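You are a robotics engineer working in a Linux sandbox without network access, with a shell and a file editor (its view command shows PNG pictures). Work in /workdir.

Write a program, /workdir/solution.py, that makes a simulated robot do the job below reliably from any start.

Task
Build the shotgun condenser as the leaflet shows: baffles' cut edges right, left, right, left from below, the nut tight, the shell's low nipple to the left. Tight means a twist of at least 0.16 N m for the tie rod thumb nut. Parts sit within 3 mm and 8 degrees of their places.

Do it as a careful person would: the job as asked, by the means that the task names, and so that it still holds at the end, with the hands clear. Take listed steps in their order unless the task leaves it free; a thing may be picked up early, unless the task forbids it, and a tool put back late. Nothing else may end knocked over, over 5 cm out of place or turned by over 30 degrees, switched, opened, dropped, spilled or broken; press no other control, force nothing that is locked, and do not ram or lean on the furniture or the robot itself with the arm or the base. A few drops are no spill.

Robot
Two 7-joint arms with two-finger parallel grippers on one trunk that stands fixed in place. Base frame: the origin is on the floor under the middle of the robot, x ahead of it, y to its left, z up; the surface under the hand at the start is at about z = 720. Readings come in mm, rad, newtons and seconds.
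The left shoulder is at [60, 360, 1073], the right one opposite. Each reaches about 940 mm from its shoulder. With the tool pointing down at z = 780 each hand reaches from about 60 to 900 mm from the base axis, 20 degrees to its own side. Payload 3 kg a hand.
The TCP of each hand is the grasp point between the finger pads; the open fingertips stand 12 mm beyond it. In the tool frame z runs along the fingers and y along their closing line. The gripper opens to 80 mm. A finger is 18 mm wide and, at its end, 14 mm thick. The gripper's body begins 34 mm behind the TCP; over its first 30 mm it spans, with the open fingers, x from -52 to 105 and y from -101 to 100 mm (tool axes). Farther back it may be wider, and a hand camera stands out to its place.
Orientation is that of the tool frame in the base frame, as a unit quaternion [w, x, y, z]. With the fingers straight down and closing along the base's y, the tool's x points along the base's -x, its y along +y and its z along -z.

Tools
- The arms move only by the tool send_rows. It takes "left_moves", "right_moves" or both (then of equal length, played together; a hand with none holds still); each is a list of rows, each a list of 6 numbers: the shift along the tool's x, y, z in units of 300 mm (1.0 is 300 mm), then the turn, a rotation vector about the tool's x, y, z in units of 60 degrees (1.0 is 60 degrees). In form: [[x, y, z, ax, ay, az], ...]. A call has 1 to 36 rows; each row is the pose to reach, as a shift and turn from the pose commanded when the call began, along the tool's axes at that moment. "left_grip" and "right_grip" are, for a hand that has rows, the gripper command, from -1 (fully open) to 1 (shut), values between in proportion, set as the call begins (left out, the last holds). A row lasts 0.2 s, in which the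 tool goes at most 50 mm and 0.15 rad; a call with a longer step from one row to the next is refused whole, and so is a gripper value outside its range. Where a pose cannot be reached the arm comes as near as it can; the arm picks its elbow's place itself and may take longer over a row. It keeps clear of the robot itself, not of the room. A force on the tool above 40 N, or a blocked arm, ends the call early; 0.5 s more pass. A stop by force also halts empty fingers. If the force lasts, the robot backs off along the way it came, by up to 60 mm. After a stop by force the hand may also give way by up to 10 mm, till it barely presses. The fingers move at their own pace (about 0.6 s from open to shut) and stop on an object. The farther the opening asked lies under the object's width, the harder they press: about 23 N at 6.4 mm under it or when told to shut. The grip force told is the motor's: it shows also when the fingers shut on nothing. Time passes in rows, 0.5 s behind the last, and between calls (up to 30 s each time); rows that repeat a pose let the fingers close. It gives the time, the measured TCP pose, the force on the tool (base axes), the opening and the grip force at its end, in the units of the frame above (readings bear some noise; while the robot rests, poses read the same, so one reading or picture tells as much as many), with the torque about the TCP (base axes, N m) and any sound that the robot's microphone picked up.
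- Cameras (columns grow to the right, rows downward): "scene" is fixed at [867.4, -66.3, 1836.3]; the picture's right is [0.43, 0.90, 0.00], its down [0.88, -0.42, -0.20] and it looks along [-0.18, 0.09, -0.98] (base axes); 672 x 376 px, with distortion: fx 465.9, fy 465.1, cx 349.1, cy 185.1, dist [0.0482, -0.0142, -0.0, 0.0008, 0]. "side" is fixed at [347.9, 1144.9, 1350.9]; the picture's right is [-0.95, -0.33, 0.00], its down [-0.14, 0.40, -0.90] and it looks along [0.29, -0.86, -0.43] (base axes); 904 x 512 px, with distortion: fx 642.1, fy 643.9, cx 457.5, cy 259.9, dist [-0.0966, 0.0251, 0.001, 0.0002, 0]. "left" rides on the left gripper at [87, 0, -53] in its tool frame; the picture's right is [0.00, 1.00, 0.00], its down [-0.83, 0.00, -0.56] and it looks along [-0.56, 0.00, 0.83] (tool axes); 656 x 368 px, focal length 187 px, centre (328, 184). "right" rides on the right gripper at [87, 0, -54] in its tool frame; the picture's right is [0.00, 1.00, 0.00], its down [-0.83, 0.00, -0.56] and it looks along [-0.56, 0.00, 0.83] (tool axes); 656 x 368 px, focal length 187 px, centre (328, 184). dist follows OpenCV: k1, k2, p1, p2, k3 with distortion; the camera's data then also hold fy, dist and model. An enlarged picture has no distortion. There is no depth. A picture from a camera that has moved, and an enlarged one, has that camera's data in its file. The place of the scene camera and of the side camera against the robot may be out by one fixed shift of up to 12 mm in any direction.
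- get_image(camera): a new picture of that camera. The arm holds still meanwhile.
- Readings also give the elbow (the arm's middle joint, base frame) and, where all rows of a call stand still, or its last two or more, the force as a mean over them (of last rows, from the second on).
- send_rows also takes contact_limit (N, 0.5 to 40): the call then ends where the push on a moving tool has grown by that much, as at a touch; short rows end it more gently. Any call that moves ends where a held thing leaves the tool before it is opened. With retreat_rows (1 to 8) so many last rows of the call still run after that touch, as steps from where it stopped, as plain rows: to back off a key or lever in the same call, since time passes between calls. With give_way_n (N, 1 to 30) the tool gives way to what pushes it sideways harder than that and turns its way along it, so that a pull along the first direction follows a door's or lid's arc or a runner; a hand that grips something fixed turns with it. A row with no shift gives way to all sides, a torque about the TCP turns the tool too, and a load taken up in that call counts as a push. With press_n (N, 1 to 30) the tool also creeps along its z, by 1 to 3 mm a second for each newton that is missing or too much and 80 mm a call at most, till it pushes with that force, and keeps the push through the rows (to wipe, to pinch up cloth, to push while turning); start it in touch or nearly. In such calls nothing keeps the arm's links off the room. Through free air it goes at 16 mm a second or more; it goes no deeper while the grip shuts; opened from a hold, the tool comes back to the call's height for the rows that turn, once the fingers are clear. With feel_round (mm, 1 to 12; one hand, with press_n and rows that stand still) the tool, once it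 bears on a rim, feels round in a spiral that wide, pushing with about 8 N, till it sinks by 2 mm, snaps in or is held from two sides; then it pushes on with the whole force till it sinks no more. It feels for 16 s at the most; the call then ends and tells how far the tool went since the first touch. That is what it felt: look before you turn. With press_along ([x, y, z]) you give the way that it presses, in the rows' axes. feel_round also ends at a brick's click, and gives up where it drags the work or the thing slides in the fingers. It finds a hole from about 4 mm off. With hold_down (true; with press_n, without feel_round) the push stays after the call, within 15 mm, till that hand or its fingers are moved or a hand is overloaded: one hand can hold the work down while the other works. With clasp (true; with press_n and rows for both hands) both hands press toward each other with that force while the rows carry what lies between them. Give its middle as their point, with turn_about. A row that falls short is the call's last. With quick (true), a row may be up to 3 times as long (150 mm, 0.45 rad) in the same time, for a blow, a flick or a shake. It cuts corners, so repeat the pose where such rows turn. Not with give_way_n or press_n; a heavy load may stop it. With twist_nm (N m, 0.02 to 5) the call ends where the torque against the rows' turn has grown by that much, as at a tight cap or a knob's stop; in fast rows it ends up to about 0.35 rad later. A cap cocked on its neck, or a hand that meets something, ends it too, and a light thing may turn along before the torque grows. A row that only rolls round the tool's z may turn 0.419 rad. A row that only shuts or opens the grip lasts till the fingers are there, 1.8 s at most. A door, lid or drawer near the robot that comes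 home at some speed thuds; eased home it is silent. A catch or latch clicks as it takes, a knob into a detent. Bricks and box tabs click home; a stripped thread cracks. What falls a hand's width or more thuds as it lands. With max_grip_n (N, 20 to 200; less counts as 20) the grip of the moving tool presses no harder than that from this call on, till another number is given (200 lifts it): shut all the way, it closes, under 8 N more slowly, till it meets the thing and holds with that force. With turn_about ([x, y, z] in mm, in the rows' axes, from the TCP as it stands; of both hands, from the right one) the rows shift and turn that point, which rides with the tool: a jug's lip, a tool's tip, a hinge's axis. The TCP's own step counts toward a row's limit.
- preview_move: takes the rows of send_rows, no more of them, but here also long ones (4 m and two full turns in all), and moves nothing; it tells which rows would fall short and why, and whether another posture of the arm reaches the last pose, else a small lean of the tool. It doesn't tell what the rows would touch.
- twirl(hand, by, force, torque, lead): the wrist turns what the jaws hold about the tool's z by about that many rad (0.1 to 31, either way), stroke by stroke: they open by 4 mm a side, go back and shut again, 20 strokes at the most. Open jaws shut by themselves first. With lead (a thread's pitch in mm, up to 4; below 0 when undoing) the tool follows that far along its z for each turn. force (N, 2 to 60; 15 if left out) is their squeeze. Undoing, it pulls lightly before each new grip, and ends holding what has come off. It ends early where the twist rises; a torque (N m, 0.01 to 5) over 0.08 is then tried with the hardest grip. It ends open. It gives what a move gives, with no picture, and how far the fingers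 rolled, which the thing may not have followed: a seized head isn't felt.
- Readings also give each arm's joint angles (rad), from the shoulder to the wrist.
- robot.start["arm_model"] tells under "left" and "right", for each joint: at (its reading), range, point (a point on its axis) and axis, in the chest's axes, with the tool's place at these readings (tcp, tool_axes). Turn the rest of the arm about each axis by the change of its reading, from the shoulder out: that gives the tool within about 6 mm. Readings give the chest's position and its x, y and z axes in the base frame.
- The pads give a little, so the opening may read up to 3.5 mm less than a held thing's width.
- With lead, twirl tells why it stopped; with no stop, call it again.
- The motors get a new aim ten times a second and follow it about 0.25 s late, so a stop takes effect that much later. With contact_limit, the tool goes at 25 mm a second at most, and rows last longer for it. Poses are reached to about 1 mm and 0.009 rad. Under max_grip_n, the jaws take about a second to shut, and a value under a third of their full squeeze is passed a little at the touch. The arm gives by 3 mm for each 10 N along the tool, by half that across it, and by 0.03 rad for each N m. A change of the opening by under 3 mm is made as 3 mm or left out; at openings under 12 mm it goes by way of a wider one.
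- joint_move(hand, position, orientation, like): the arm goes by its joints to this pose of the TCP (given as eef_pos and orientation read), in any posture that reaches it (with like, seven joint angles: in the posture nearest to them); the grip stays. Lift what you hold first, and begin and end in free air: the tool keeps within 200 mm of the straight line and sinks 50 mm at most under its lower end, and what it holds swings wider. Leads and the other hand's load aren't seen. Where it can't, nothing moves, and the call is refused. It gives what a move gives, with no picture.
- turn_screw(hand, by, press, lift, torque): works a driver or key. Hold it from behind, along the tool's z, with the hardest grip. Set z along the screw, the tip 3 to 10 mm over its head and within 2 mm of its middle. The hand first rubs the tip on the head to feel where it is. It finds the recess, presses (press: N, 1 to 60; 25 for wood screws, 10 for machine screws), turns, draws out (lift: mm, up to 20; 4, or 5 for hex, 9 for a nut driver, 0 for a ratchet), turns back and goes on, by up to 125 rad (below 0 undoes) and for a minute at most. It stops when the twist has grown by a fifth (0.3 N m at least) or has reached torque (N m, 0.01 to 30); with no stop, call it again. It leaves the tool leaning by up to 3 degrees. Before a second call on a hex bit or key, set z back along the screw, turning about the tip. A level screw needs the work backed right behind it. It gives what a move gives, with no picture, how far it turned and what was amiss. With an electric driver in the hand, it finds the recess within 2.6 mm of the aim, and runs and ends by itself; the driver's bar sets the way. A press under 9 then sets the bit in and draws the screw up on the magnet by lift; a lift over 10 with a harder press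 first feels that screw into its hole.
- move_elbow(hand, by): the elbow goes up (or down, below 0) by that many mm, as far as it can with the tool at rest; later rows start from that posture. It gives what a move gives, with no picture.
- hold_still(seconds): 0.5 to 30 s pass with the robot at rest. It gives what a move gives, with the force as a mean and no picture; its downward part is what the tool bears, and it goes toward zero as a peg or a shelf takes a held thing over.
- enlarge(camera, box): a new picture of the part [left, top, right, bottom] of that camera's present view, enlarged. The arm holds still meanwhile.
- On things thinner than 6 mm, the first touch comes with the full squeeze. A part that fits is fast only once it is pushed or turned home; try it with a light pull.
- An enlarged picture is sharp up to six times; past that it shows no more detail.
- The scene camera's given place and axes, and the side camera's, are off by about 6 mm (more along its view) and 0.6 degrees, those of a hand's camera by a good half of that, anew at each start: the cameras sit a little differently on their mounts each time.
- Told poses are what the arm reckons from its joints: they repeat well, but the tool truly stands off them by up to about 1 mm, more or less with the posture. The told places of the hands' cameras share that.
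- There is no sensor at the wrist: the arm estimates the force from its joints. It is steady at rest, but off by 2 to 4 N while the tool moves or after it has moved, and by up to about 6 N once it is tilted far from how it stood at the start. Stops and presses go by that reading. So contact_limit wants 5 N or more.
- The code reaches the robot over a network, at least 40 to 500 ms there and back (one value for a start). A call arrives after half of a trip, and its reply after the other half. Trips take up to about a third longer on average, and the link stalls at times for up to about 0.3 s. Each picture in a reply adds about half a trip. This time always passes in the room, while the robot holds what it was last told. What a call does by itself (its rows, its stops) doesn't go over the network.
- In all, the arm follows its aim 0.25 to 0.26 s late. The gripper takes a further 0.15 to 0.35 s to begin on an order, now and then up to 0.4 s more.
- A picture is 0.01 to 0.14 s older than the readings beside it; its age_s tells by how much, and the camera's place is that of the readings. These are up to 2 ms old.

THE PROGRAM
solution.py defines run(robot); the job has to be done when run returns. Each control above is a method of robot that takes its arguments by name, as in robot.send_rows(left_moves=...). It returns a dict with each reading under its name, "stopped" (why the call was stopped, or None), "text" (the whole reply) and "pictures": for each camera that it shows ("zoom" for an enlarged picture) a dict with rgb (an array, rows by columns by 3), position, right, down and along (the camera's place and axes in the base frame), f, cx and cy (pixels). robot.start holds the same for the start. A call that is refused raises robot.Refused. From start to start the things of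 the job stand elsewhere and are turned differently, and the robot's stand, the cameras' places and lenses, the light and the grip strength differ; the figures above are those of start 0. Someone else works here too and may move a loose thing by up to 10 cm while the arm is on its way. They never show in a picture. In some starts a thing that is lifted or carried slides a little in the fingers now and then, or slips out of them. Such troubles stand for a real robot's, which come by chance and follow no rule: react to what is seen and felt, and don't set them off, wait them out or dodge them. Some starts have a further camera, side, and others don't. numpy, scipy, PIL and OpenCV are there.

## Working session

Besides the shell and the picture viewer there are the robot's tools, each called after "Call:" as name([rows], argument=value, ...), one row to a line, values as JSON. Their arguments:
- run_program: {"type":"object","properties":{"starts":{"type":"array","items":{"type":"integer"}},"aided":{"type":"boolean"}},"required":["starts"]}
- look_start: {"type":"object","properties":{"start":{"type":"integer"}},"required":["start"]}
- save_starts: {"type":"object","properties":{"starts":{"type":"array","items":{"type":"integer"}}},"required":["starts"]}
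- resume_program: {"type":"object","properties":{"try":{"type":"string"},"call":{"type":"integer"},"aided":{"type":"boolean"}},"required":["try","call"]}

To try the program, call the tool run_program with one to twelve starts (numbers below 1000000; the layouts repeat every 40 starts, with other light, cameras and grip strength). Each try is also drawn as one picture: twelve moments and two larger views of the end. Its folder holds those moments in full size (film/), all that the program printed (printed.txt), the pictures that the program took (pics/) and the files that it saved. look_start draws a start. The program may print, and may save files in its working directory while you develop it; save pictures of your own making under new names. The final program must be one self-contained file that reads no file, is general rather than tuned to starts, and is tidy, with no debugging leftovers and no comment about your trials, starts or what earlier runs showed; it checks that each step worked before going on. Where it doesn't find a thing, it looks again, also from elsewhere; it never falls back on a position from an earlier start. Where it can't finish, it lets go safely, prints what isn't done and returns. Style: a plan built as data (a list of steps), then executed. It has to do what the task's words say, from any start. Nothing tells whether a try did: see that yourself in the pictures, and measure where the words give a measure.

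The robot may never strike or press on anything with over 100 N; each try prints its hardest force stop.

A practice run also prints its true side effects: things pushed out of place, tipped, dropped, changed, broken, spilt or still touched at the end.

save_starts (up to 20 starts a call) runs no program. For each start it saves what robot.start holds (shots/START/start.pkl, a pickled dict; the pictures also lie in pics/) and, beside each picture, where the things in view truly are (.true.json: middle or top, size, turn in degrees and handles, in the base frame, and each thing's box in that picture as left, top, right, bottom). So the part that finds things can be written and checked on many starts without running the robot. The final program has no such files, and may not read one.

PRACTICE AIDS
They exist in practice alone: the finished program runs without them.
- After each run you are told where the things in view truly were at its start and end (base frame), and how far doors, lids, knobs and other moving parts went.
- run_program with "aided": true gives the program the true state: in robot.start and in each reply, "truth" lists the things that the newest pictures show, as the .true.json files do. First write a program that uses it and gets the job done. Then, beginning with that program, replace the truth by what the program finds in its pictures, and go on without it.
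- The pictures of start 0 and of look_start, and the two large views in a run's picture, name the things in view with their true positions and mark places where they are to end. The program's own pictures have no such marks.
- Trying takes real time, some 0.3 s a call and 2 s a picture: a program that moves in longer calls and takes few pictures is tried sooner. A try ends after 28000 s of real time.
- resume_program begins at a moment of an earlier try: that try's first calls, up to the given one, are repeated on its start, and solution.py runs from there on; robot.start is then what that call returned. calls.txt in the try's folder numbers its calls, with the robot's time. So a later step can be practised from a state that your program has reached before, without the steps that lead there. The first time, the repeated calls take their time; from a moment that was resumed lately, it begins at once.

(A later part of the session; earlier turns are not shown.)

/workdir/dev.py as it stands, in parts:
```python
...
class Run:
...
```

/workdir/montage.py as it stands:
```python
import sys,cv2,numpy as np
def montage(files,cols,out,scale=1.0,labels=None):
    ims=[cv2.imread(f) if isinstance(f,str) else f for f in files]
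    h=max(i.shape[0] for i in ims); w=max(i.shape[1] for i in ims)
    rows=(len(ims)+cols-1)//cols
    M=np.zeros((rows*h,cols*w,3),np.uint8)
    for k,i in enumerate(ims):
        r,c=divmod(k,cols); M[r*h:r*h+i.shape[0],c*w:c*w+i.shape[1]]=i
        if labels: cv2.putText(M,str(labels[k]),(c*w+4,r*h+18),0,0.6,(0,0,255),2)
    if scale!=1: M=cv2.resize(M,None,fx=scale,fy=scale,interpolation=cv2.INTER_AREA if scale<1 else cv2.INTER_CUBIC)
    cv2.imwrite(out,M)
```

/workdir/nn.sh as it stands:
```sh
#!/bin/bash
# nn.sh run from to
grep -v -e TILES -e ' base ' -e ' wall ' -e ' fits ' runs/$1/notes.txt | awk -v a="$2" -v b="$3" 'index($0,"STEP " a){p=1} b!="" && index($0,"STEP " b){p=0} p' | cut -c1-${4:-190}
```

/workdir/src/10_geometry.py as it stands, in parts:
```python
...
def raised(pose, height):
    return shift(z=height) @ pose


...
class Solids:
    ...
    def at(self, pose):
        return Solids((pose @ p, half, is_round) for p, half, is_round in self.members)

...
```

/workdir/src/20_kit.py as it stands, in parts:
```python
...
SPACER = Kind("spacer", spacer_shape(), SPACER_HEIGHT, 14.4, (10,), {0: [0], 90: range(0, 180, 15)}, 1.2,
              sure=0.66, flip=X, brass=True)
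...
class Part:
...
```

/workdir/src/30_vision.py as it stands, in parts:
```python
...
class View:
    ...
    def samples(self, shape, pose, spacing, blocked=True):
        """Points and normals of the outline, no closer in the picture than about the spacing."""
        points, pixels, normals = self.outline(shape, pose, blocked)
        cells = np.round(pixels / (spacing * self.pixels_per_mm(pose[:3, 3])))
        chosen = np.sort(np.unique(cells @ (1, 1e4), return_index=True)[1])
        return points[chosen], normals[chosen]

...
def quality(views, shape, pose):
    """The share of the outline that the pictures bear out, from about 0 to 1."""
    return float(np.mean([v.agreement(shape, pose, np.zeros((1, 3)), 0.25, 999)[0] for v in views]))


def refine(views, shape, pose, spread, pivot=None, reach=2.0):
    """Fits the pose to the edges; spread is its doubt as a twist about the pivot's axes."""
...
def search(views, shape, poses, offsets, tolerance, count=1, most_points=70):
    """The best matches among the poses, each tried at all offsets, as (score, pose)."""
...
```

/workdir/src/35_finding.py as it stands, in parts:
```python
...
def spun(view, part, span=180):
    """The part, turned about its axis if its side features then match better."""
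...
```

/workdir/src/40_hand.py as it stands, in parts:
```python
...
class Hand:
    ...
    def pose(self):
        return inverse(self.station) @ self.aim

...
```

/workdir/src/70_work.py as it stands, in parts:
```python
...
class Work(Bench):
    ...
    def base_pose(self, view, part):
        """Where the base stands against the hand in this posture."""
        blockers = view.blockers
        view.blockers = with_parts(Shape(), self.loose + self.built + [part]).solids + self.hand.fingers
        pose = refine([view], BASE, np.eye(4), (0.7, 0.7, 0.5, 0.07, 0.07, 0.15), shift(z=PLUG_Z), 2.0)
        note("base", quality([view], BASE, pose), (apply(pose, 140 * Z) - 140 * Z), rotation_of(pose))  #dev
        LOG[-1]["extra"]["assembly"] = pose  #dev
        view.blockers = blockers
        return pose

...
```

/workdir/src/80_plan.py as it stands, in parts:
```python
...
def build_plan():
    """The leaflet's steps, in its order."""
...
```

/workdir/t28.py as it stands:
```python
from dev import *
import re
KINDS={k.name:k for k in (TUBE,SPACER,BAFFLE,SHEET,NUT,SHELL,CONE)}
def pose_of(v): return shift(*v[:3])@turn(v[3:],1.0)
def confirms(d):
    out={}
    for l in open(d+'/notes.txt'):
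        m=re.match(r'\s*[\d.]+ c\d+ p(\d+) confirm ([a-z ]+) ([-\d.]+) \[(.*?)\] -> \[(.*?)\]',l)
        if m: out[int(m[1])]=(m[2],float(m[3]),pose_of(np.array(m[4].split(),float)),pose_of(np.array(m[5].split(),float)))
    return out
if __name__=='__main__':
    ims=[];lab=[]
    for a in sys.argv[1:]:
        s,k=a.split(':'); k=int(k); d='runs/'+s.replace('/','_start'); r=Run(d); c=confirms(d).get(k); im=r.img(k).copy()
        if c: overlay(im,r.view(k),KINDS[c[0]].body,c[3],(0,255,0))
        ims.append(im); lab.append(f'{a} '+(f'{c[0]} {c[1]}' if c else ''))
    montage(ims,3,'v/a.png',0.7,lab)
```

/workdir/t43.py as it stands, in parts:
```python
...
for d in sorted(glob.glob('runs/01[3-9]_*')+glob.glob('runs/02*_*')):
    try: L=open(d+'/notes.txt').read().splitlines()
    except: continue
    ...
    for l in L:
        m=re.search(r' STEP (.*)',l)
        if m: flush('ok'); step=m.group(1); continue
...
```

```bash
cd /workdir && cat > t44.py <<'EOF'
from dev import *
import re,collections
plan=build_plan()
names=[s.name for s in plan]
out=collections.defaultdict(list)
dirs=sorted(glob.glob('runs/01[56]_*'))[int(sys.argv[1])::2]
for d in dirs:
    r=Run(d); step=None; last={}
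    for l in open(d+'/notes.txt'):
        m=re.search(r' STEP (.*)',l)
        if m: step=m[1]
        m=re.search(r' p(\d+) seat ',l)
        if m: last[step]=int(m[1])
    for step,k in last.items():
        i=names.index(step)
        if i+1>=len(plan): continue
        nx=plan[i+1]
        if nx.kind is None or plan[i].side!=nx.side and 0: continue
        view=r.view(k); e=r.log[k]['extra']
        if 'assembly' not in e: continue
        base=e['assembly']
        prev=plan[i]
        if prev.kind: view.blockers=view.blockers+prev.kind.shape.solids.at(prev.seat.pose)
        part=Part(nx.kind,nx.seat.pose); shape=part.kind.shape; way=max(nx.seat.releases)-part.pose[2,3]
        poses=[base@raised(part.pose,h) for h in np.arange(-3,way+3)]
        best=search([view],shape,poses,np.zeros((1,3)),0.6,most_points=999)[0][1]
        best,spread=spun(view,Part(part.kind,best),20).pose,(0.4,0.4,1.5,1.5,1.5,3)
        fits=[refine([view],shape,p,spread,reach=1.5) for p in (base@part.pose,best)]
        sc=[quality([view],shape,f) for f in fits]; j=int(sc[1]>sc[0]+0.15)
        out[nx.name].append((round(sc[j],2),round(float((fits[j]-base@part.pose)[2,3]),1),d[5:],k))
for n,v in out.items(): print(n,sorted(v,reverse=True)[:3])
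EOF
(python3 t44.py 0 > o1.txt &  python3 t44.py 1 > o2.txt; wait); cat o1.txt o2.txt | sort
```

```text
baffle 1, cut edge right [(0.3, -1.4, '016_start4', 79), (0.29, -0.6, '016_start20', 94), (0.29, -2.3, '015_start4', 89)]
baffle 1, cut edge right [(0.31, -1.6, '016_start7', 115), (0.3, -1.1, '015_start2', 137), (0.29, -0.7, '016_start2', 113)]
baffle 2, cut edge left [(0.25, -0.9, '015_start2', 159), (0.23, -0.3, '015_start14', 83), (0.22, -1.3, '016_start7', 152)]
baffle 2, cut edge left [(0.32, -3.0, '016_start20', 102), (0.31, -1.5, '015_start4', 97), (0.24, -1.2, '016_start10', 94)]
baffle 3, cut edge right [(0.2, -1.7, '015_start8', 95), (0.19, -2.0, '015_start14', 91), (0.18, -0.8, '015_start1', 96)]
baffle 3, cut edge right [(0.2, -2.7, '016_start4', 95), (0.18, -1.9, '016_start10', 102), (0.18, -2.3, '015_start10', 86)]
baffle 4, cut edge left [(0.13, -1.7, '015_start4', 114), (0.13, -3.0, '016_start20', 119), (0.1, -2.4, '016_start4', 103)]
baffle 4, cut edge left [(0.15, -1.2, '016_start7', 169), (0.15, -2.7, '015_start1', 104), (0.14, 17.8, '016_start25', 124)]
cone [(0.12, 1.4, '015_start6', 248), (0.1, -0.3, '016_start27', 261), (0.09, 0.1, '015_start8', 181)]
cone [(0.16, -0.7, '016_start18', 126), (0.12, -0.0, '016_start24', 136), (0.08, 0.0, '015_start23', 126)]
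shell, low nipple left [(0.08, -0.4, '015_start16', 129), (0.07, 1.5, '016_start24', 131), (0.07, 0.7, '016_start10', 174)]
shell, low nipple left [(0.08, 1.0, '016_start15', 153), (0.08, 0.2, '016_start25', 182), (0.08, -0.2, '016_start2', 206)]
spacer 1 [(0.97, 0.1, '015_start0', 60), (0.97, -0.1, '016_start20', 90), (0.94, 62.2, '015_start7', 96)]
spacer 1 [(0.99, 7.0, '015_start1', 76), (0.98, 53.1, '015_start8', 72), (0.94, 63.0, '016_start7', 92)]
spacer 2 [(0.12, 61.9, '016_start2', 117), (0.11, -0.6, '015_start1', 84), (0.09, 62.3, '015_start8', 83)]
spacer 2 [(0.16, 60.6, '015_start23', 67), (0.14, 61.6, '015_start4', 93), (0.14, 0.1, '016_start24', 87)]
spacer 3 [(0.25, 58.0, '016_start25', 104), (0.23, 52.0, '016_start7', 156), (0.17, 52.2, '015_start1', 92)]
spacer 3 [(0.28, 59.5, '016_start10', 98), (0.27, 59.0, '015_start10', 82), (0.2, 54.8, '016_start18', 90)]
spacer 4 [(0.13, 33.6, '016_start27', 156), (0.11, 43.0, '015_start2', 188), (0.1, 25.8, '016_start22', 104)]
spacer 4 [(0.3, 35.2, '016_start24', 105), (0.24, 35.3, '015_start23', 97), (0.12, 27.0, '015_start4', 109)]
spacer 5 [(0.24, 22.5, '016_start25', 129), (0.18, 21.5, '015_start1', 108), (0.18, 6.9, '016_start2', 162)]
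spacer 5 [(0.33, 22.0, '015_start10', 98), (0.25, 16.9, '015_start0', 97), (0.19, 23.6, '016_start24', 114)]
thumb nut on the rod [(0.05, 0.0, '016_start2', 174), (-0.03, -0.1, '016_start15', 147), (-0.05, -0.0, '016_start27', 218)]
thumb nut on the rod [(0.06, -2.3, '016_start18', 114), (0.01, 0.1, '015_start23', 113), (-0.02, 0.7, '016_start24', 124)]
tube 2 [(0.32, 1.0, '016_start20', 74), (0.29, -0.7, '016_start18', 59), (0.25, -0.1, '015_start7', 63)]
tube 2 [(0.33, 6.2, '016_start15', 59), (0.32, -0.8, '015_start14', 53), (0.3, 4.4, '015_start3', 44)]
tube 3 [(0.1, 0.1, '015_start8', 57), (0.06, -0.0, '016_start25', 69), (0.06, -0.2, '015_start3', 66)]
tube 3 [(0.39, 10.3, '016_start24', 68), (0.08, -0.5, '016_start18', 64), (0.06, 0.3, '015_start10', 54)]
tube 4 [(0.37, 0.0, '016_start15', 70), (0.37, -0.0, '015_start14', 63), (0.35, 0.0, '015_start2', 112)]
tube 4 [(0.38, 0.0, '015_start23', 54), (0.38, 0.0, '015_start0', 54), (0.36, 0.0, '016_start26', 74)]
tube sheet [(0.12, -0.8, '016_start18', 110), (0.09, -0.7, '015_start16', 103), (0.08, 0.9, '015_start23', 109)]
tube sheet [(0.13, -0.6, '016_start27', 204), (0.13, -0.7, '016_start22', 116), (0.13, -1.6, '016_start25', 172)]
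```

```bash
cd /workdir && cat > t45.py <<'EOF'
from dev import *
import re,collections
plan=build_plan()
names=[s.name for s in plan]
out=collections.defaultdict(list)
dirs=sorted(glob.glob('runs/01[56]_*'))[int(sys.argv[1])::2]
for d in dirs:
    r=Run(d); step=None; last={}; seat={}
    for l in open(d+'/notes.txt'):
        m=re.search(r' STEP (.*)',l)
        if m: step=m[1]
        m=re.search(r' p(\d+) miss ',l)
        if m: last[step]=int(m[1])
        m=re.search(r' p(\d+) seat ',l)
        if m: seat[step]=int(m[1])
    for step,k in last.items():
        nx=plan[names.index(step)]
        if nx.kind is not SPACER or step not in seat: continue
        view=r.view(k); e=r.log[k]['extra']
        if 'assembly' not in e: continue
        base=e['assembly']
        part=Part(nx.kind,nx.seat.pose); shape=part.kind.shape
        f=refine([view],shape,base@part.pose,(0.4,0.4,1.5,1.5,1.5,3),reach=1.5)
        n=len(view.samples(shape,f,0.25)[0]); N=len(view.samples(shape,f,0.25,False)[0])
        v2=r.view(seat[step]); f2=r.log[seat[step]]['extra']['held'][1]
        out[nx.name].append((round(quality([view],shape,f),2),round(float((f-base@part.pose)[2,3]),1),n,N,d[5:],k,'real',round(quality([v2],shape,f2),2),len(v2.samples(shape,f2,0.25)[0]),len(v2.samples(shape,f2,0.25,False)[0])))
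for n,v in out.items():
    for x in sorted(v,reverse=True)[:3]: print(n,x)
    print(n,'least share',min(x[-2]/x[-1] for x in v))
EOF
(python3 t45.py 0 > o1.txt &  python3 t45.py 1 > o2.txt; wait); cat o1.txt o2.txt | sort
```

```text
spacer 1 (-0.02, 1.2, 37, 96, '015_start16', 68, 'real', 0.87, 30, 95)
spacer 1 (-0.03, -0.0, 30, 95, '015_start10', 67, 'real', 0.83, 36, 95)
spacer 1 (-0.04, -0.3, 31, 95, '016_start10', 84, 'real', 0.88, 32, 96)
spacer 1 (-0.04, 0.2, 37, 93, '016_start15', 77, 'real', 0.87, 38, 94)
spacer 1 (-0.05, 0.4, 37, 95, '016_start2', 111, 'real', 0.77, 37, 95)
spacer 1 (0.01, 0.2, 30, 94, '015_start6', 81, 'real', 0.87, 31, 96)
spacer 1 least share 0.3157894736842105
spacer 1 least share 0.3229166666666667
spacer 2 (-0.06, -0.7, 30, 95, '016_start15', 85, 'real', 0.79, 31, 93)
spacer 2 (-0.06, 0.1, 36, 95, '016_start22', 89, 'real', 0.75, 37, 94)
spacer 2 (-0.08, -0.0, 38, 96, '016_start4', 85, 'real', 0.77, 37, 94)
spacer 2 (-0.08, -0.1, 30, 95, '016_start10', 92, 'real', 0.76, 37, 95)
spacer 2 (-0.08, 0.1, 39, 95, '016_start18', 84, 'real', 0.87, 32, 95)
spacer 2 (-0.09, -0.3, 30, 94, '015_start14', 81, 'real', 0.79, 31, 96)
spacer 2 least share 0.3125
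spacer 2 least share 0.3125
spacer 3 (-0.03, 0.1, 31, 95, '015_start8', 93, 'real', 0.85, 37, 94)
spacer 3 (-0.05, -0.2, 30, 94, '016_start26', 97, 'real', 0.76, 38, 95)
spacer 3 (-0.05, 1.0, 36, 95, '016_start10', 100, 'real', 0.83, 37, 96)
spacer 3 (-0.09, 0.3, 36, 94, '016_start7', 158, 'real', 0.84, 30, 96)
spacer 3 (-0.1, -0.7, 30, 95, '016_start4', 93, 'real', 0.74, 39, 96)
spacer 3 (-0.11, -0.2, 30, 93, '016_start22', 98, 'real', 0.79, 29, 95)
spacer 3 least share 0.2916666666666667
spacer 3 least share 0.3020833333333333
spacer 4 (-0.11, -0.5, 29, 95, '016_start7', 167, 'real', 0.78, 37, 96)
spacer 4 (-0.16, 0.9, 38, 95, '015_start16', 92, 'real', 0.88, 30, 96)
spacer 4 (-0.17, 0.2, 30, 95, '015_start2', 226, 'real', 0.93, 30, 96)
spacer 4 (-0.2, -0.2, 37, 95, '016_start18', 100, 'real', 0.84, 31, 96)
spacer 4 (-0.23, -0.7, 29, 96, '015_start7', 187, 'real', 0.81, 26, 96)
spacer 4 (0.03, -1.2, 28, 95, '016_start27', 160, 'real', 0.77, 32, 93)
spacer 4 least share 0.2708333333333333
spacer 4 least share 0.30526315789473685
spacer 5 (-0.01, 0.7, 59, 95, '016_start24', 118, 'real', 0.74, 60, 96)
spacer 5 (-0.04, 0.8, 55, 96, '016_start20', 126, 'real', 0.88, 43, 95)
spacer 5 (-0.05, -0.7, 47, 96, '016_start27', 202, 'real', 0.87, 40, 95)
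spacer 5 (-0.06, -0.2, 42, 96, '015_start16', 101, 'real', 0.81, 40, 96)
spacer 5 (-0.1, -1.2, 43, 95, '015_start8', 146, 'real', 0.85, 55, 95)
spacer 5 (0.02, 0.0, 54, 95, '016_start25', 170, 'real', 0.71, 45, 96)
spacer 5 least share 0.25263157894736843
spacer 5 least share 0.38144329896907214
```

```bash
cd /workdir && python3 t28.py 016/7:162 016/7:164 016/7:147 && cat src/10_geometry.py | sed -n 95,251p
```

```text
class Solids:
    """Boxes and cylinders, each given as (pose of its middle, half sizes, is round)."""

    def __init__(self, members):
        self.members = list(members)
        self.poses = np.array([m[0] for m in self.members]).reshape(-1, 4, 4)
        self.halves = np.array([m[1] for m in self.members], float).reshape(-1, 1, 3)
        self.round = np.array([m[2] for m in self.members], bool).reshape(-1, 1)

    def __add__(self, other):
        return Solids(self.members + other.members)

    def at(self, pose):
        return Solids((pose @ p, half, is_round) for p, half, is_round in self.members)

    def near(self, point, distance):
        return Solids(itertools.compress(self.members, self.distances(np.array([point]))[:, 0] < distance))

    def local(self, points):
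        return (points[None] - self.poses[:, None, :3, 3]) @ self.poses[:, :3, :3]

    def distances(self, points):
        local = self.local(points)
        over = np.abs(local) - self.halves
        radial = np.hypot(local[..., 0], local[..., 1]) - self.halves[..., 0]
        over[..., 0] = np.where(self.round, radial, over[..., 0])
        over[..., 1] = np.where(self.round, -1e3, over[..., 1])
        outside = np.linalg.norm(np.maximum(over, 0), axis=-1)
        return outside + np.minimum(over.max(-1), 0)

    def distance(self, points):
        """The least distance of the points from the solids, below zero inside one."""
        return self.distances(points).min(initial=1e3)

    def hide(self, points, eye):
        """Which of the points a solid hides from the eye."""
        start = self.local(points)
        way = self.local(eye[None]) - start + 1e-9
        half = self.halves - 0.25
        ends = np.stack([(-half - start) / way, (half - start) / way])
        enter, leave = ends.min(0).max(-1), ends.max(0).min(-1)
        a = (way[..., :2] ** 2).sum(-1)
        b = (way[..., :2] * start[..., :2]).sum(-1)
        root = np.sqrt(np.maximum(b * b - a * ((start[..., :2] ** 2).sum(-1) - half[..., 0] ** 2), 0))
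        enter = np.where(self.round, np.maximum(enter, (-b - root) / a), enter)
        leave = np.where(self.round, np.minimum(leave, (-b + root) / a), leave)
        return (np.maximum(enter, 0) < np.minimum(leave, 1)).any(0)


class Shape:
    """A rigid thing: its sharp edges, its round walls, its solids and points on its surface."""

    def __init__(self):
        self.edges = np.zeros((0, 2, 3))
        self.walls = []
        self.solids = Solids([])
        self.cloud = np.zeros((0, 3))

    def joined(self, other, pose=np.eye(4)):
        both = Shape()
        both.edges = self.edges
        both.add_edge(apply(pose, other.edges[:, 0]), other.edges[:, 1] @ pose[:3, :3].T)
        both.walls = self.walls + [(apply(pose, a), apply(pose, b), ra, rb) for a, b, ra, rb in other.walls]
        both.solids = self.solids + other.solids.at(pose)
        both.cloud = np.concatenate([self.cloud, apply(pose, other.cloud)])
        return both

    def near(self, point, distance):
        """The solids and surface points about a place."""
        piece = Shape()
        piece.solids = self.solids.near(point, distance)
        piece.cloud = self.cloud[np.linalg.norm(self.cloud - point, axis=1) < distance]
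        return piece

    def clearance(self, other, pose):
        """The gap to another shape that stands at the pose."""
        return min(self.solids.distance(apply(pose, other.cloud)),
                   other.solids.distance(apply(inverse(pose), self.cloud)))

    @staticmethod
    def circle(radius, z, count):
        angles = (np.arange(count) + 0.5) * 2 * np.pi / count
        out = np.stack([np.cos(angles), np.sin(angles), np.zeros(count)], 1)
        return radius * out + z * Z, np.cross(Z, out)

    def add_edge(self, points, tangents):
        self.edges = np.concatenate([self.edges, np.stack([points, tangents], 1)])
        return self

    def ring(self, radius, z, on=np.eye(4)):
        points, tangents = self.circle(radius, z, int(20 + 2 * radius))
        return self.add_edge(apply(on, points), tangents @ on[:3, :3].T)

    def line(self, a, b):
        way = np.subtract(b, a, dtype=float)
        count = int(4 + np.linalg.norm(way) / 6)
        points = np.add(a, np.linspace(0.1, 0.9, count)[:, None] * way)
        return self.add_edge(points, np.tile(unit(way), (count, 1)))

    def keep_edges(self, test):
        self.edges = self.edges[test(self.edges[:, 0])]
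        return self

    def barrel(self, z0, z1, r0, r1=None, on=np.eye(4), outlined=True, bevel=0.0):
        """A cylinder, or a cone's frustum, along z; bevelled ends hide nothing."""
        r1 = r0 if r1 is None else r1
        if outlined:
            self.walls.append((apply(on, z0 * Z), apply(on, z1 * Z), r0, r1))
        count = 1 if r0 == r1 else 5
        heights, radii = np.linspace(z0 + bevel, z1 - bevel, count + 1), np.linspace(r0, r1, count + 1)
        for k in range(count):
            radius, half = radii[k:k + 2].min(), (heights[k + 1] - heights[k]) / 2
            self.solids += Solids([(on @ shift(z=heights[k] + half), (radius, radius, half), True)])
        for t in np.linspace(0, 1, int(2 + (z1 - z0) / 12)):
            radius = r0 + t * (r1 - r0)
            points = self.circle(radius, z0 + t * (z1 - z0), int(6 + 1.2 * radius))[0]
            self.cloud = np.concatenate([self.cloud, apply(on, points)])
        return self

    def box(self, xs, ys, zs, on=np.eye(4), spacing=20.0):
        low, high = np.sort([xs, ys, zs], axis=1).T.astype(float)
        self.solids += Solids([(on @ shift(*(low + high) / 2), (high - low) / 2, False)])
        if spacing:
            steps = [np.linspace(a, b, int(2 + (b - a) / spacing)) for a, b in zip(low, high)]
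            grid = np.stack(np.meshgrid(*steps), -1).reshape(-1, 3)
            on_edge = ((grid == low) | (grid == high)).sum(1) >= 2
            self.cloud = np.concatenate([self.cloud, apply(on, grid[on_edge])])
        return self

    def outline(self, pose, eye, blockers=None):
        """Points and tangents of the edges that show from the eye, well clear of the blockers' own."""
        eye_local = apply(inverse(pose), eye)
        pieces = [self.edges]
        for a, b, ra, rb in self.walls:
            length = np.linalg.norm(b - a)
            axis = (b - a) / length
            height = (eye_local - a) @ axis
            out = eye_local - a - height * axis
            cosine = (ra + (rb - ra) * height / length) / (np.linalg.norm(out) + 1e-9)
            if abs(cosine) > 0.9:
                continue
            t = np.linspace(0.08, 0.92, int(5 + length / 4))[:, None]
            for side in (-1, 1):
                rim = cosine * unit(out) + side * np.sqrt(1 - cosine ** 2) * np.cross(axis, unit(out))
                way = b + rb * rim - a - ra * rim
                pieces.append(np.stack([a + ra * rim + t * way, np.tile(unit(way), (len(t), 1))], 1))
        edges = np.concatenate(pieces)
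        edges = edges[~self.solids.hide(edges[:, 0], eye_local)]
        points, tangents = apply(pose, edges[:, 0]), edges[:, 1] @ pose[:3, :3].T
        if blockers is not None:
            aside = 0.8 * unit(np.cross(Z, eye - points))
            shown = ~(blockers.hide(points + aside, eye) | blockers.hide(points - aside, eye))
            points, tangents = points[shown], tangents[shown]
        return points, tangents
```

View /workdir/v/a.png

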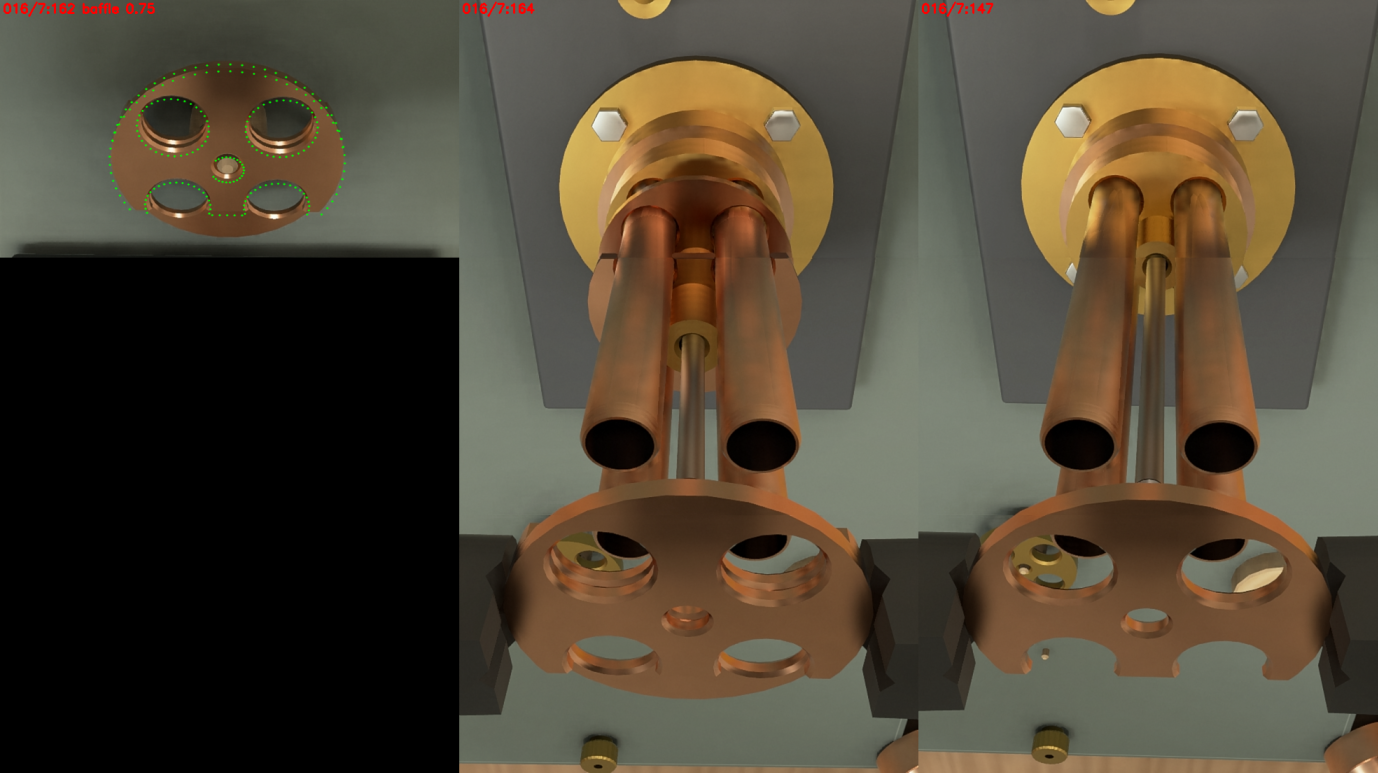

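```bash
cd /workdir && for r in 016_start18 016_start25 016_start2 015_start8; do echo "== $r"; grep -v -e TILES -e ' base ' -e ' wall ' -e ' fits ' runs/$r/notes.txt | grep -B6 -A2 -e 'fell short' -e 'not gone on' | cut -c1-200 | head -42; done
```

```text
== 016_start18
 619.5 c342 p118 seat 0.79[-0.2 0.0 -0.4 -0.3 -0.4 0.0] 0.79[-0.1 0.0 -0.5 -0.3 -0.4 0.0]
 619.5 c342 p118 STEP thumb nut tight
 690.0 c348 p119 TOLD twirl ['fingers rolled: 17.977', 'strokes: 7']
 690.0 c348 p119 twirl [-0.2 -0.3 153.9 146.1 105.0 -0.5] 35.3 ['fingers rolled: 17.977', 'strokes: 7']
 758.4 c350 p119 twirl [-0.2 -0.8 154.9 -154.3 -91.3 -0.1] 34.9 ['fingers rolled: 18.151', 'strokes: 7']
 761.1 c351 p119 SHORT [-0.0 -0.2 155.9 -124.9 129.5 -0.2] [-1.3 -0.9 155.0 -169.5 -59.2 -0.1] 9 [1.648, 1.552, -1.609, 2.049, 1.543, 1.6, 2.07]
 761.1 c351 p119 MISHAP the arm fell short
 765.0 c353 p119 SHORT [-0.3 -0.2 180.1 -94.0 153.5 -0.1] [-1.1 -0.1 180.3 -169.5 -59.2 -0.1] 6 [1.644, 1.546, -1.66, 2.039, 1.515, 1.644, 2.073]
 765.0 c353 p119 MISHAP the arm fell short
 772.0 c355 p119 unwind [50.4 -117.2 387.7 -0.1 179.8 0.2] [] [0.143, 0.079, 0.026, 1.845, 0.0, 1.218, 0.168]
 825.0 c361 p120 TOLD twirl ['stopped: the twist at the wrist rose to the torque asked for']
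== 016_start25
 110.6 c87 p58 TOLD send_rows ["stopped in row 9 (left hand): the force on the tool changed by as much as was asked; the commanded pose now lies on the row's line, as far along as th"]
 110.6 c87 p58 STOP send_rows stopped in row 9 (left hand): the force on the tool changed by as much
 110.6 c87 p58 lowered 11.19 [1.4, -1.4, 1.6]
 127.8 c88 p58 TOLD send_rows ['the left tool went since the first touch: [-0.5, 2.2, -2.3]']
 127.8 c88 p58 FEEL ['the left tool went since the first touch: [-0.5, 2.2, -2.3]']
 127.8 c91 p59 before release [1.50 -0.76 11.73] [-1.44 -1.01 3.31]
 127.8 c91 p59 MISHAP the part has not gone on
 127.8 c91 p59 AT [12.00 11.00 100.00] low 48
 131.8 c93 p59 SHORT [8.7 12.7 262.7 153.9 90.3 0.0] [9.5 13.1 256.7 155.0 90.0 -0.0] 0 [0.314, 0.881, 0.651, 1.091, -0.497, 1.3, -1.196]
 131.8 c93 p59 MISHAP the arm fell short
 131.8 c93 p59 AT [12.00 12.00 211.00] low 160
 133.8 c95 p59 replan [15.00 0.06 -0.24] [11.0 11.0 36.0 0.0 0.0 32.7] True
== 016_start2
 369.5 c187 p97 TOLD send_rows ["stopped in row 7 (right hand): the force on the tool changed by as much as was asked; the commanded pose now lies on the row's line, as far along as t"]
 369.5 c187 p97 STOP send_rows stopped in row 7 (right hand): the force on the tool changed by as muc
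 369.5 c187 p97 lowered 6.12 [0.5, -0.3, 1.5]
 387.0 c188 p97 TOLD send_rows ['the right tool went since the first touch: [-1.9, 1.8, -1.2]']
 387.0 c188 p97 FEEL ['the right tool went since the first touch: [-1.9, 1.8, -1.2]']
 387.0 c191 p98 before release [-1.48 1.20 5.70] [-0.30 -0.24 -0.49]
 387.0 c191 p98 MISHAP the part has not gone on
 387.0 c191 p98 AT [-13.00 13.00 98.00] low 47
 392.8 c193 p98 SHORT [-13.7 14.1 266.2 -152.4 64.4 38.8] [-15.5 13.3 262.8 -152.6 63.5 39.4] 0 [-0.096, 0.522, 0.721, 1.723, 0.166, 1.14, -1.854]
== 015_start8
 197.6 c104 p52 TOLD send_rows ["stopped in row 9 (left hand): the force on the tool changed by as much as was asked; the commanded pose now lies on the row's line, as far along as th"]
 197.6 c104 p52 STOP send_rows stopped in row 9 (left hand): the force on the tool changed by as much
 197.6 c104 p52 lowered 11.58 [-1.1, 0.3, -0.2]
 215.7 c105 p52 TOLD send_rows ['the left tool went since the first touch: [1.0, -2.2, -1.9]']
 215.7 c105 p52 FEEL ['the left tool went since the first touch: [1.0, -2.2, -1.9]']
 215.7 c108 p53 before release [1.81 -3.19 -1.05] [0.87 0.93 2.74]
 215.7 c108 p53 MISHAP the part has not gone on
 215.7 c108 p53 AT [14.00 -15.00 87.00] low 35
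 222.0 c110 p53 SHORT [13.6 -13.6 265.1 -89.4 -156.1 0.3] [13.5 -12.6 259.8 -89.9 -155.5 0.9] 0 [0.305, 0.859, 0.471, 1.051, -0.351, 1.316, -0.328]
 222.0 c110 p53 MISHAP the arm fell short
 222.0 c110 p53 AT [13.00 -14.00 212.00] low 160
 224.8 c112 p53 replan [135.00 1.16 0.07] [11.0 -11.0 36.0 0.0 0.0 152.4] True
```

```bash
cd /workdir && ./nn.sh 016_start18 "thumb nut tight" "shell" 230; for d in runs/01[456]_*; do echo -n "$d: "; grep ' twirl \[' $d/notes.txt | sed -e 's/.*rolled: \([0-9.]*\).*strokes: \([0-9]*\).*/\1(\2)/' | tr '\n' ' '; grep ' roll ' $d/notes.txt | awk '{printf " roll %s", $6}'; echo; done; grep -h ' lowered ' runs/01[456]_*/notes.txt | awk '$5>2.5' | wc -l;  grep -h ' lowered ' runs/01[456]_*/notes.txt | wc -l
```

```text
 619.5 c342 p118 STEP thumb nut tight
 690.0 c348 p119 TOLD twirl ['fingers rolled: 17.977', 'strokes: 7']
 690.0 c348 p119 twirl [-0.2 -0.3 153.9 146.1 105.0 -0.5] 35.3 ['fingers rolled: 17.977', 'strokes: 7']
 758.4 c350 p119 twirl [-0.2 -0.8 154.9 -154.3 -91.3 -0.1] 34.9 ['fingers rolled: 18.151', 'strokes: 7']
 761.1 c351 p119 SHORT [-0.0 -0.2 155.9 -124.9 129.5 -0.2] [-1.3 -0.9 155.0 -169.5 -59.2 -0.1] 9 [1.648, 1.552, -1.609, 2.049, 1.543, 1.6, 2.07]
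 761.1 c351 p119 MISHAP the arm fell short
 765.0 c353 p119 SHORT [-0.3 -0.2 180.1 -94.0 153.5 -0.1] [-1.1 -0.1 180.3 -169.5 -59.2 -0.1] 6 [1.644, 1.546, -1.66, 2.039, 1.515, 1.644, 2.073]
 765.0 c353 p119 MISHAP the arm fell short
 772.0 c355 p119 unwind [50.4 -117.2 387.7 -0.1 179.8 0.2] [] [0.143, 0.079, 0.026, 1.845, 0.0, 1.218, 0.168]
 825.0 c361 p120 TOLD twirl ['stopped: the twist at the wrist rose to the torque asked for']
 825.0 c361 p120 STOP twirl the twist at the wrist rose to the torque asked for
 825.0 c361 p120 twirl [-0.0 0.1 155.3 105.0 -145.8 0.4] 34.9 ['fingers rolled: 4.346', 'strokes: 7', 'stopped: the twist at the wrist rose to the torque asked for']
 874.8 c363 p120 STOP twirl the twist at the wrist rose to the torque asked for
 874.8 c363 p120 twirl [-0.2 -0.3 156.3 -88.4 156.6 -0.0] 35.1 ['fingers rolled: 5.463', 'strokes: 6', 'stopped: the twist at the wrist rose to the torque asked for']
 887.8 c366 p120 roll 0.6 89.63 22.3 24.9 [-0.01, -0.02, 0.14] None
 891.0 c371 p121 seat 0.68[0.0 -0.1 -0.4 -0.4 -0.1 -0.0] 0.68[0.0 -0.2 -0.4 -0.3 -0.1 0.0]
runs/014_start11: 17.802(7) 17.802(7) 17.802(7)  713.2 c346 p106 TOLD twirl ['stopped: the twist at the wrist rose to the torque asked for'] 3.7(4) 8.029(8)  roll 89.8
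runs/014_start12: 17.628(7) 17.628(7) 17.628(7) 11.589(9)  775.3 c337 p106 TOLD twirl ['stopped: the twist at the wrist rose to the torque asked for'] 9.023(9) 10.14(7)  roll 90.16
runs/014_start13: 17.628(7) 17.628(7) 17.628(7)  715.0 c346 p117 TOLD twirl ['stopped: the twist at the wrist rose to the torque asked for'] 3.351(4) 6.178(11)  roll 89.83
runs/014_start14: 
runs/014_start2: 
runs/014_start3: 
runs/014_start56: 17.802(7) 17.802(7) 17.628(7)  831.7 c386 p130 TOLD twirl ['stopped: the twist at the wrist rose to the torque asked for'] 3.211(4) 11.414(10)  roll 89.49
runs/014_start57: 17.628(7) 17.628(7) 17.453(7) 13.561(7) 17.453(7) 14.312(6) 1246.4 c459 p182 TOLD twirl ['stopped: the twist at the wrist rose to the torque asked for'] 2.356(4) 8.657(8)  roll 89.81 roll 89.64
runs/014_start6: 
runs/014_start7: 
runs/014_start8: 17.802(7) 17.802(7) 17.802(7) 1021.0 c397 p137 TOLD twirl ['stopped: the twist at the wrist rose to the torque asked for'] 6.65(7) 7.714(7)  roll 89.4
runs/014_start9: 17.977(7) 17.977(7) 17.977(7)  675.9 c340 p106 TOLD twirl ['stopped: the twist at the wrist rose to the torque asked for'] 6.37(6) 9.721(9)  roll 89.52
runs/015_start0: 17.802(7) 17.802(7) 17.802(7) 14.661(8) 17.802(7)  806.1 c355 p110 TOLD twirl ['stopped: the twist at the wrist rose to the torque asked for'] 6.388(7)  roll 89.6
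runs/015_start1: 17.977(7) 17.977(7) 17.977(7)  693.7 c359 p122 TOLD twirl ['stopped: the twist at the wrist rose to the torque asked for'] 2.758(5) 2.932(5)  roll 89.63
runs/015_start10: 
runs/015_start14: 17.628(7) 17.628(7) 17.453(7)  793.9 c394 p136 TOLD twirl ['stopped: the twist at the wrist rose to the torque asked for'] 3.142(5) 11.188(8) 5.62(8)  roll 89.52
runs/015_start16: 17.628(7) 17.628(7) 17.628(7)  734.1 c366 p128 TOLD twirl ['stopped: the twist at the wrist rose to the torque asked for'] 2.897(4) 1.99(5)  roll 89.53
runs/015_start2: 
runs/015_start23: 19.199(7) 19.199(7) 19.024(7) 16.057(6) 15.882(6) 15.882(6)  933.7 c376 p120 TOLD twirl ['stopped: the twist at the wrist rose to the torque asked for'] 5.219(4) 8.36(7)  roll 89.59 roll 89.66
runs/015_start3: 
runs/015_start4: 
runs/015_start6: 17.802(7) 17.802(7) 17.802(7) 1042.1 c565 p241 TOLD twirl ['stopped: the twist at the wrist rose to the torque asked for'] 2.601(5) 8.029(8)  roll 89.45
runs/015_start7: 
runs/015_start8: 17.802(7) 17.802(7) 17.802(7) 1111.3 c479 p175 TOLD twirl ['stopped: the twist at the wrist rose to the torque asked for'] 5.934(6) 6.632(7)  roll 89.82
runs/016_start10: 17.977(7) 17.977(7) 17.977(7)  912.6 c420 p173 TOLD twirl ['stopped: the twist at the wrist rose to the torque asked for'] 1.571(3) 9.774(10) 14.05(10)  roll 89.51
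runs/016_start15: 17.977(7) 17.977(7) 17.977(7)  823.5 c400 p152 TOLD twirl ['stopped: the twist at the wrist rose to the torque asked for'] 6.388(5) 6.475(5)  roll 89.78
runs/016_start18: 17.977(7) 17.977(7) 18.151(7)  825.0 c361 p120 TOLD twirl ['stopped: the twist at the wrist rose to the torque asked for'] 4.346(7) 5.463(6)  roll 89.63
runs/016_start2: 17.977(7) 17.977(7) 17.977(7) 17.977(7) 1275.1 c542 p203 TOLD twirl ['stopped: the twist at the wrist rose to the torque asked for'] 6.842(5) 3.805(5)  roll 89.51
runs/016_start20: 17.628(7) 17.628(7) 17.628(7)  736.4 c382 p138 TOLD twirl ['stopped: the twist at the wrist rose to the torque asked for'] 6.807(5) 17.628(7) 11.153(8)  roll 89.49
runs/016_start22: 17.802(7) 17.802(7) 17.802(7)  685.9 c354 p125 TOLD twirl ['stopped: the twist at the wrist rose to the torque asked for'] 3.508(5) 14.661(6) 9.425(7)  roll 89.68
runs/016_start24: 17.977(7) 17.977(7) 17.977(7)  723.6 c383 p130 TOLD twirl ['stopped: the twist at the wrist rose to the torque asked for'] 2.339(4) 9.39(7) 3.229(5)  roll 90.06
runs/016_start25: 17.977(7) 17.977(7) 17.977(7)  948.9 c508 p181 TOLD twirl ['stopped: the twist at the wrist rose to the torque asked for'] 2.339(4) 16.773(8) 3.246(4)  roll 89.85
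runs/016_start26: 17.628(7) 17.628(7) 17.453(7)  814.4 c363 p125 TOLD twirl ['stopped: the twist at the wrist rose to the torque asked for'] 5.603(5) 17.453(7) 10.175(7)  roll 89.92
runs/016_start27: 17.977(7) 17.977(7) 17.977(7) 1138.1 c559 p224 TOLD twirl ['stopped: the twist at the wrist rose to the torque asked for'] 2.793(4) 2.88(4)  roll 90.02
runs/016_start4: 17.977(7) 17.977(7) 17.977(7)  643.7 c354 p121 TOLD twirl ['stopped: it turns too hard, or the strokes slip, at about 0.17 N m'] 1.571(3)  663.2 c356 p121 TOLD twirl ['stopped: the twist at the wrist rose to the torque asked for'] 1.03(2)  roll 89.99
runs/016_start7: 
14
546
```

```bash
cd /workdir && grep -H ' roll ' runs/0*/notes.txt | sed -e 's/runs.//' -e 's/.notes.txt//' | awk '{$2="";$3="";$4=""; print}' | cut -c1-120; ls runs/016_start18; grep -n -i -e twirl runs/016_start18/calls.txt | cut -c1-250
```

```text
013_start0:    roll 0.25 59.67 21.9 23.1 [0.02, -0.03, 0.33] None
013_start0:    roll 0.16 0.22 21.9 22.5 [-0.08, -0.15, 0.13] stopped in row 3 (right hand): the torque grew by the amoun
013_start0:    roll 0.35 39.65 22.3 22.8 [-0.1, -0.14, 0.11] None
013_start0:    roll 0.6 40.09 22.3 22.9 [-0.08, 0.06, 0.19] None
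013_start0:    roll 2.0 40.03 22.3 23.3 [-0.22, -0.1, 0.1] None
013_start0:    roll 0.25 59.68 21.8 23.1 [-0.06, -0.13, 0.03] None
013_start0:1031.4    0.25 59.94 21.9 23.2 [-0.18, -0.12, 0.1] None
013_start0:1080.4    0.25 8.8 21.8 23.0 [-0.22, 0.0, 0.03] stopped in row 6 (right hand): the torque grew by the amount 
013_start1:    roll 0.25 2.02 21.6 20.1 [-0.06, -0.23, 0.07] stopped in row 3 (right hand): the torque grew by the amoun
013_start1:    roll 0.16 2.48 21.6 19.6 [0.18, -0.06, 0.0] stopped in row 6 (right hand): the torque grew by the amount 
013_start1:    roll 0.35 1.59 21.6 19.8 [0.15, -0.28, 0.04] stopped in row 3 (right hand): the torque grew by the amount
013_start1:    roll 0.6 39.92 22.0 20.1 [0.14, 0.09, 0.14] None
013_start1:    roll 2.0 39.65 22.4 19.6 [-0.01, -0.13, 0.32] None
013_start1:    roll 0.25 39.7 22.4 20.5 [0.1, -0.23, 0.3] None
013_start10:    roll 0.25 17.18 21.8 23.0 [-0.15, 0.11, -0.04] stopped in row 10 (right hand): the torque grew by the am
013_start10:    roll 0.16 14.15 21.8 23.1 [-0.04, 0.04, -0.02] stopped in row 23 (right hand): the torque grew by the am
013_start10:    roll 0.35 16.98 21.8 22.9 [-0.16, -0.01, -0.02] stopped in row 14 (right hand): the torque grew by the a
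013_start10:    roll 0.6 39.68 22.1 23.1 [0.05, 0.13, 0.05] None
013_start10:    roll 2.0 39.94 22.1 23.3 [-0.26, -0.05, -0.12] None
013_start10:    roll 0.25 39.73 22.1 23.0 [-0.34, 0.03, 0.07] None
013_start16:    roll 0.25 17.1 21.6 27.4 [-0.28, 0.09, -0.32] stopped in row 9 (right hand): the torque grew by the amou
013_start16:    roll 0.16 0.33 22.1 27.3 [-0.24, 0.13, -0.17] stopped in row 3 (right hand): the torque grew by the amou
013_start16:    roll 0.35 19.83 21.6 27.0 [-0.2, 0.05, -0.07] stopped in row 16 (right hand): the torque grew by the amo
013_start16:    roll 0.6 39.64 22.1 26.9 [0.02, 0.22, 0.01] None
013_start16:    roll 2.0 39.83 22.1 26.7 [-0.32, 0.18, -0.22] None
013_start23:    roll 0.25 12.85 21.6 40.5 [-0.06, -0.02, 0.06] stopped in row 8 (left hand): the torque grew by the amou
013_start23:    roll 0.16 1.09 21.8 40.5 [-0.1, -0.28, 0.24] stopped in row 3 (left hand): the torque grew by the amount
013_start23:    roll 0.35 39.66 22.0 41.5 [0.02, 0.04, 0.23] None
013_start23:    roll 0.6 39.46 22.0 40.6 [-0.18, 0.15, 0.23] None
013_start23:    roll 2.0 39.77 22.0 41.1 [-0.08, 0.1, 0.27] None
013_start4:    roll 0.25 9.68 21.9 20.8 [-0.05, -0.24, -0.02] stopped in row 6 (right hand): the torque grew by the amou
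013_start4:    roll 0.16 6.98 21.9 21.5 [0.12, -0.22, -0.1] stopped in row 13 (right hand): the torque grew by the amoun
013_start4:    roll 0.35 39.77 21.9 20.8 [0.1, -0.04, 0.25] None
013_start4:    roll 0.6 40.12 21.9 21.5 [0.05, 0.09, 0.08] None
013_start4:1006.1    2.0 39.8 21.9 21.3 [0.13, -0.08, -0.1] None
013_start5:    roll 0.25 1.51 21.6 37.8 [0.07, 0.25, -0.2] stopped in row 3 (right hand): the torque grew by the amount 
013_start5:    roll 0.16 0.05 21.6 38.3 [0.26, 0.31, -0.1] stopped in row 3 (right hand): the torque grew by the amount 
013_start5:    roll 0.35 2.42 21.6 38.0 [0.0, 0.13, 0.0] stopped in row 3 (right hand): the torque grew by the amount as
013_start5:    roll 0.6 39.71 21.6 38.1 [0.11, -0.17, 0.03] None
013_start5:    roll 2.0 39.66 21.6 37.7 [0.17, 0.0, 0.22] None
014_start11:    roll 0.6 89.8 22.0 34.5 [-0.12, -0.1, 0.06] None
014_start12:    roll 0.6 90.16 22.1 21.4 [-0.07, -0.06, -0.03] None
014_start13:    roll 0.6 89.83 21.9 24.7 [-0.18, 0.18, 0.05] None
014_start56:    roll 0.6 89.49 22.0 27.9 [0.06, 0.26, 0.4] None
014_start57:1207.1    0.6 89.81 22.1 28.2 [-0.08, -0.24, 0.1] None
014_start57:1320.9    0.6 89.64 22.1 28.1 [0.17, -0.06, 0.0] None
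014_start8:1100.3    0.6 89.4 21.8 35.2 [0.07, -0.18, 0.12] None
014_start9:    roll 0.6 89.52 21.9 37.0 [-0.47, 0.32, 0.3] None
015_start0:    roll 0.6 89.6 21.8 23.0 [-0.09, -0.09, 0.13] None
015_start1:    roll 0.6 89.63 22.0 19.6 [0.2, 0.09, 0.24] None
015_start14:    roll 0.6 89.52 22.2 20.7 [0.18, 0.01, -0.07] None
015_start16:    roll 0.6 89.53 21.9 27.3 [0.01, 0.15, 0.09] None
015_start23:    roll 0.6 89.59 21.6 41.1 [0.16, 0.08, 0.35] None
015_start23:1005.8    0.6 89.66 21.6 41.2 [-0.08, 0.25, 0.17] None
015_start6:1124.5    0.6 89.45 21.6 39.8 [0.13, 0.02, 0.53] None
015_start8:1187.3    0.6 89.82 21.4 34.8 [-0.04, -0.06, 0.17] None
016_start10:1101.3    0.6 89.51 21.8 22.8 [-0.01, -0.07, 0.07] None
016_start15:    roll 0.6 89.78 21.7 42.6 [0.11, -0.05, 0.34] None
016_start18:    roll 0.6 89.63 22.3 24.9 [-0.01, -0.02, 0.14] None
016_start2:1327.6    0.6 89.51 22.0 41.0 [0.07, 0.14, -0.02] None
016_start20:    roll 0.6 89.49 22.0 35.4 [0.18, 0.1, 0.23] None
016_start22:    roll 0.6 89.68 21.8 39.7 [0.09, -0.41, 0.14] None
016_start24:    roll 0.6 90.06 21.6 28.5 [0.13, -0.29, 0.07] None
016_start25:1067.6    0.6 89.85 21.8 29.2 [0.04, 0.06, 0.07] None
016_start26:    roll 0.6 89.92 22.2 22.1 [0.03, 0.11, -0.06] None
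016_start27:1179.3    0.6 90.02 21.7 37.6 [0.01, 0.07, 0.1] None
016_start4:    roll 0.6 89.99 22.2 21.1 [-0.05, -0.19, 0.1] None
calls.txt
film
film.png
log.pkl
notes.txt
pics
printed.txt
solution.py
states.pkl
348:348 690.0 s twirl
350:350 758.4 s twirl
361:361 825.0 s twirl
363:363 874.8 s twirl
```

```bash
cd /workdir && ./nn.sh 016_start4 "thumb nut tight" "shell" 200; sed -n 340,366p runs/016_start4/calls.txt
cat > solution.py <<'EOF'
import numpy as np
def run(robot):
    def mz(r): return np.round(r["right_moment"], 2), r["right_finger_gap"], r["right_finger_force"]
    def roll(deg, n): return [[0, 0, 0, 0, 0, a / 60] for a in np.linspace(0, deg, n + 1)[1:]]
    still = [[0.0] * 6]
    for k in range(8):
        r = robot.send_rows(right_moves=still, right_grip=1)
        a = mz(robot.hold_still(seconds=0.6))
        deg = (30, 30, 12, 12, 60, 60, 6, 6)[k]
        r = robot.send_rows(right_moves=roll(deg, int(deg / 3)))
        b0 = mz(r)
        b = mz(robot.hold_still(seconds=0.6))
        b2 = mz(robot.hold_still(seconds=2))
        r = robot.send_rows(right_moves=still, right_grip=1 - 2 * 35 / 80)
        c = mz(robot.hold_still(seconds=0.6))
        print(k, deg, "shut", a, "rolled", b0[0], b, b2[0], "open", c[0], "diff", round(b[0][2] - c[0][2], 2))
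        robot.send_rows(right_moves=roll(-deg, int(deg / 6)))
    for k in range(3):
        r = robot.send_rows(right_moves=roll(30, 10))
        b = mz(robot.hold_still(seconds=0.6))
        r = robot.send_rows(right_moves=still, right_grip=1 - 2 * 45 / 80)
        c = mz(robot.hold_still(seconds=0.6))
        print("free", b, c)
        robot.send_rows(right_moves=roll(-30, 5), right_grip=1 - 2 * 35 / 80)
EOF
```

```text
 493.8 c344 p120 STEP thumb nut tight
 559.2 c350 p121 TOLD twirl ['fingers rolled: 17.977', 'strokes: 7']
 559.2 c350 p121 twirl [0.1 0.7 154.0 -139.8 -113.0 0.5] 35.3 ['fingers rolled: 17.977', 'strokes: 7']
 624.2 c352 p121 twirl [0.3 -0.2 155.7 139.6 113.3 -0.3] 34.8 ['fingers rolled: 17.977', 'strokes: 7']
 643.7 c354 p121 TOLD twirl ['stopped: it turns too hard, or the strokes slip, at about 0.17 N m']
 643.7 c354 p121 STOP twirl it turns too hard, or the strokes slip, at about 0.17 N m
 643.7 c354 p121 twirl [-0.1 0.2 155.5 116.8 136.7 -0.2] 34.8 ['fingers rolled: 1.571', 'strokes: 3', 'stopped: it turns too hard, or the strokes slip, at about 0.17 N m']
 663.2 c356 p121 TOLD twirl ['stopped: the twist at the wrist rose to the torque asked for']
 663.2 c356 p121 STOP twirl the twist at the wrist rose to the torque asked for
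 663.2 c356 p121 twirl [0.9 0.5 155.8 -20.7 178.4 0.1] 35.0 ['fingers rolled: 1.03', 'strokes: 2', 'stopped: the twist at the wrist rose to the torque asked for']
 672.7 c359 p121 roll 0.6 89.99 22.2 21.1 [-0.05, -0.19, 0.1] None
 675.1 c364 p122 seat 0.64[-0.3 0.2 -0.1 -0.7 0.1 -0.0] 0.64[-0.3 0.2 -0.1 -0.7 0.1 -0.0]
340 492.4 s send_rows
341 493.8 s send_rows
342 493.9 s enlarge
343 494.1 s enlarge
344 494.2 s enlarge
345 496.2 s send_rows
346 496.3 s enlarge
347 496.4 s enlarge
348 496.6 s enlarge
349 498.7 s send_rows
350 559.2 s twirl
351 563.4 s send_rows
352 624.2 s twirl
353 628.5 s send_rows
354 643.7 s twirl
355 647.5 s send_rows
356 663.2 s twirl
357 664.5 s send_rows
358 665.7 s send_rows
359 672.7 s send_rows
360 673.7 s send_rows
361 675.1 s send_rows
362 675.2 s enlarge
363 675.3 s enlarge
364 675.5 s enlarge
365 702.4 s send_rows
366 702.5 s enlarge
```

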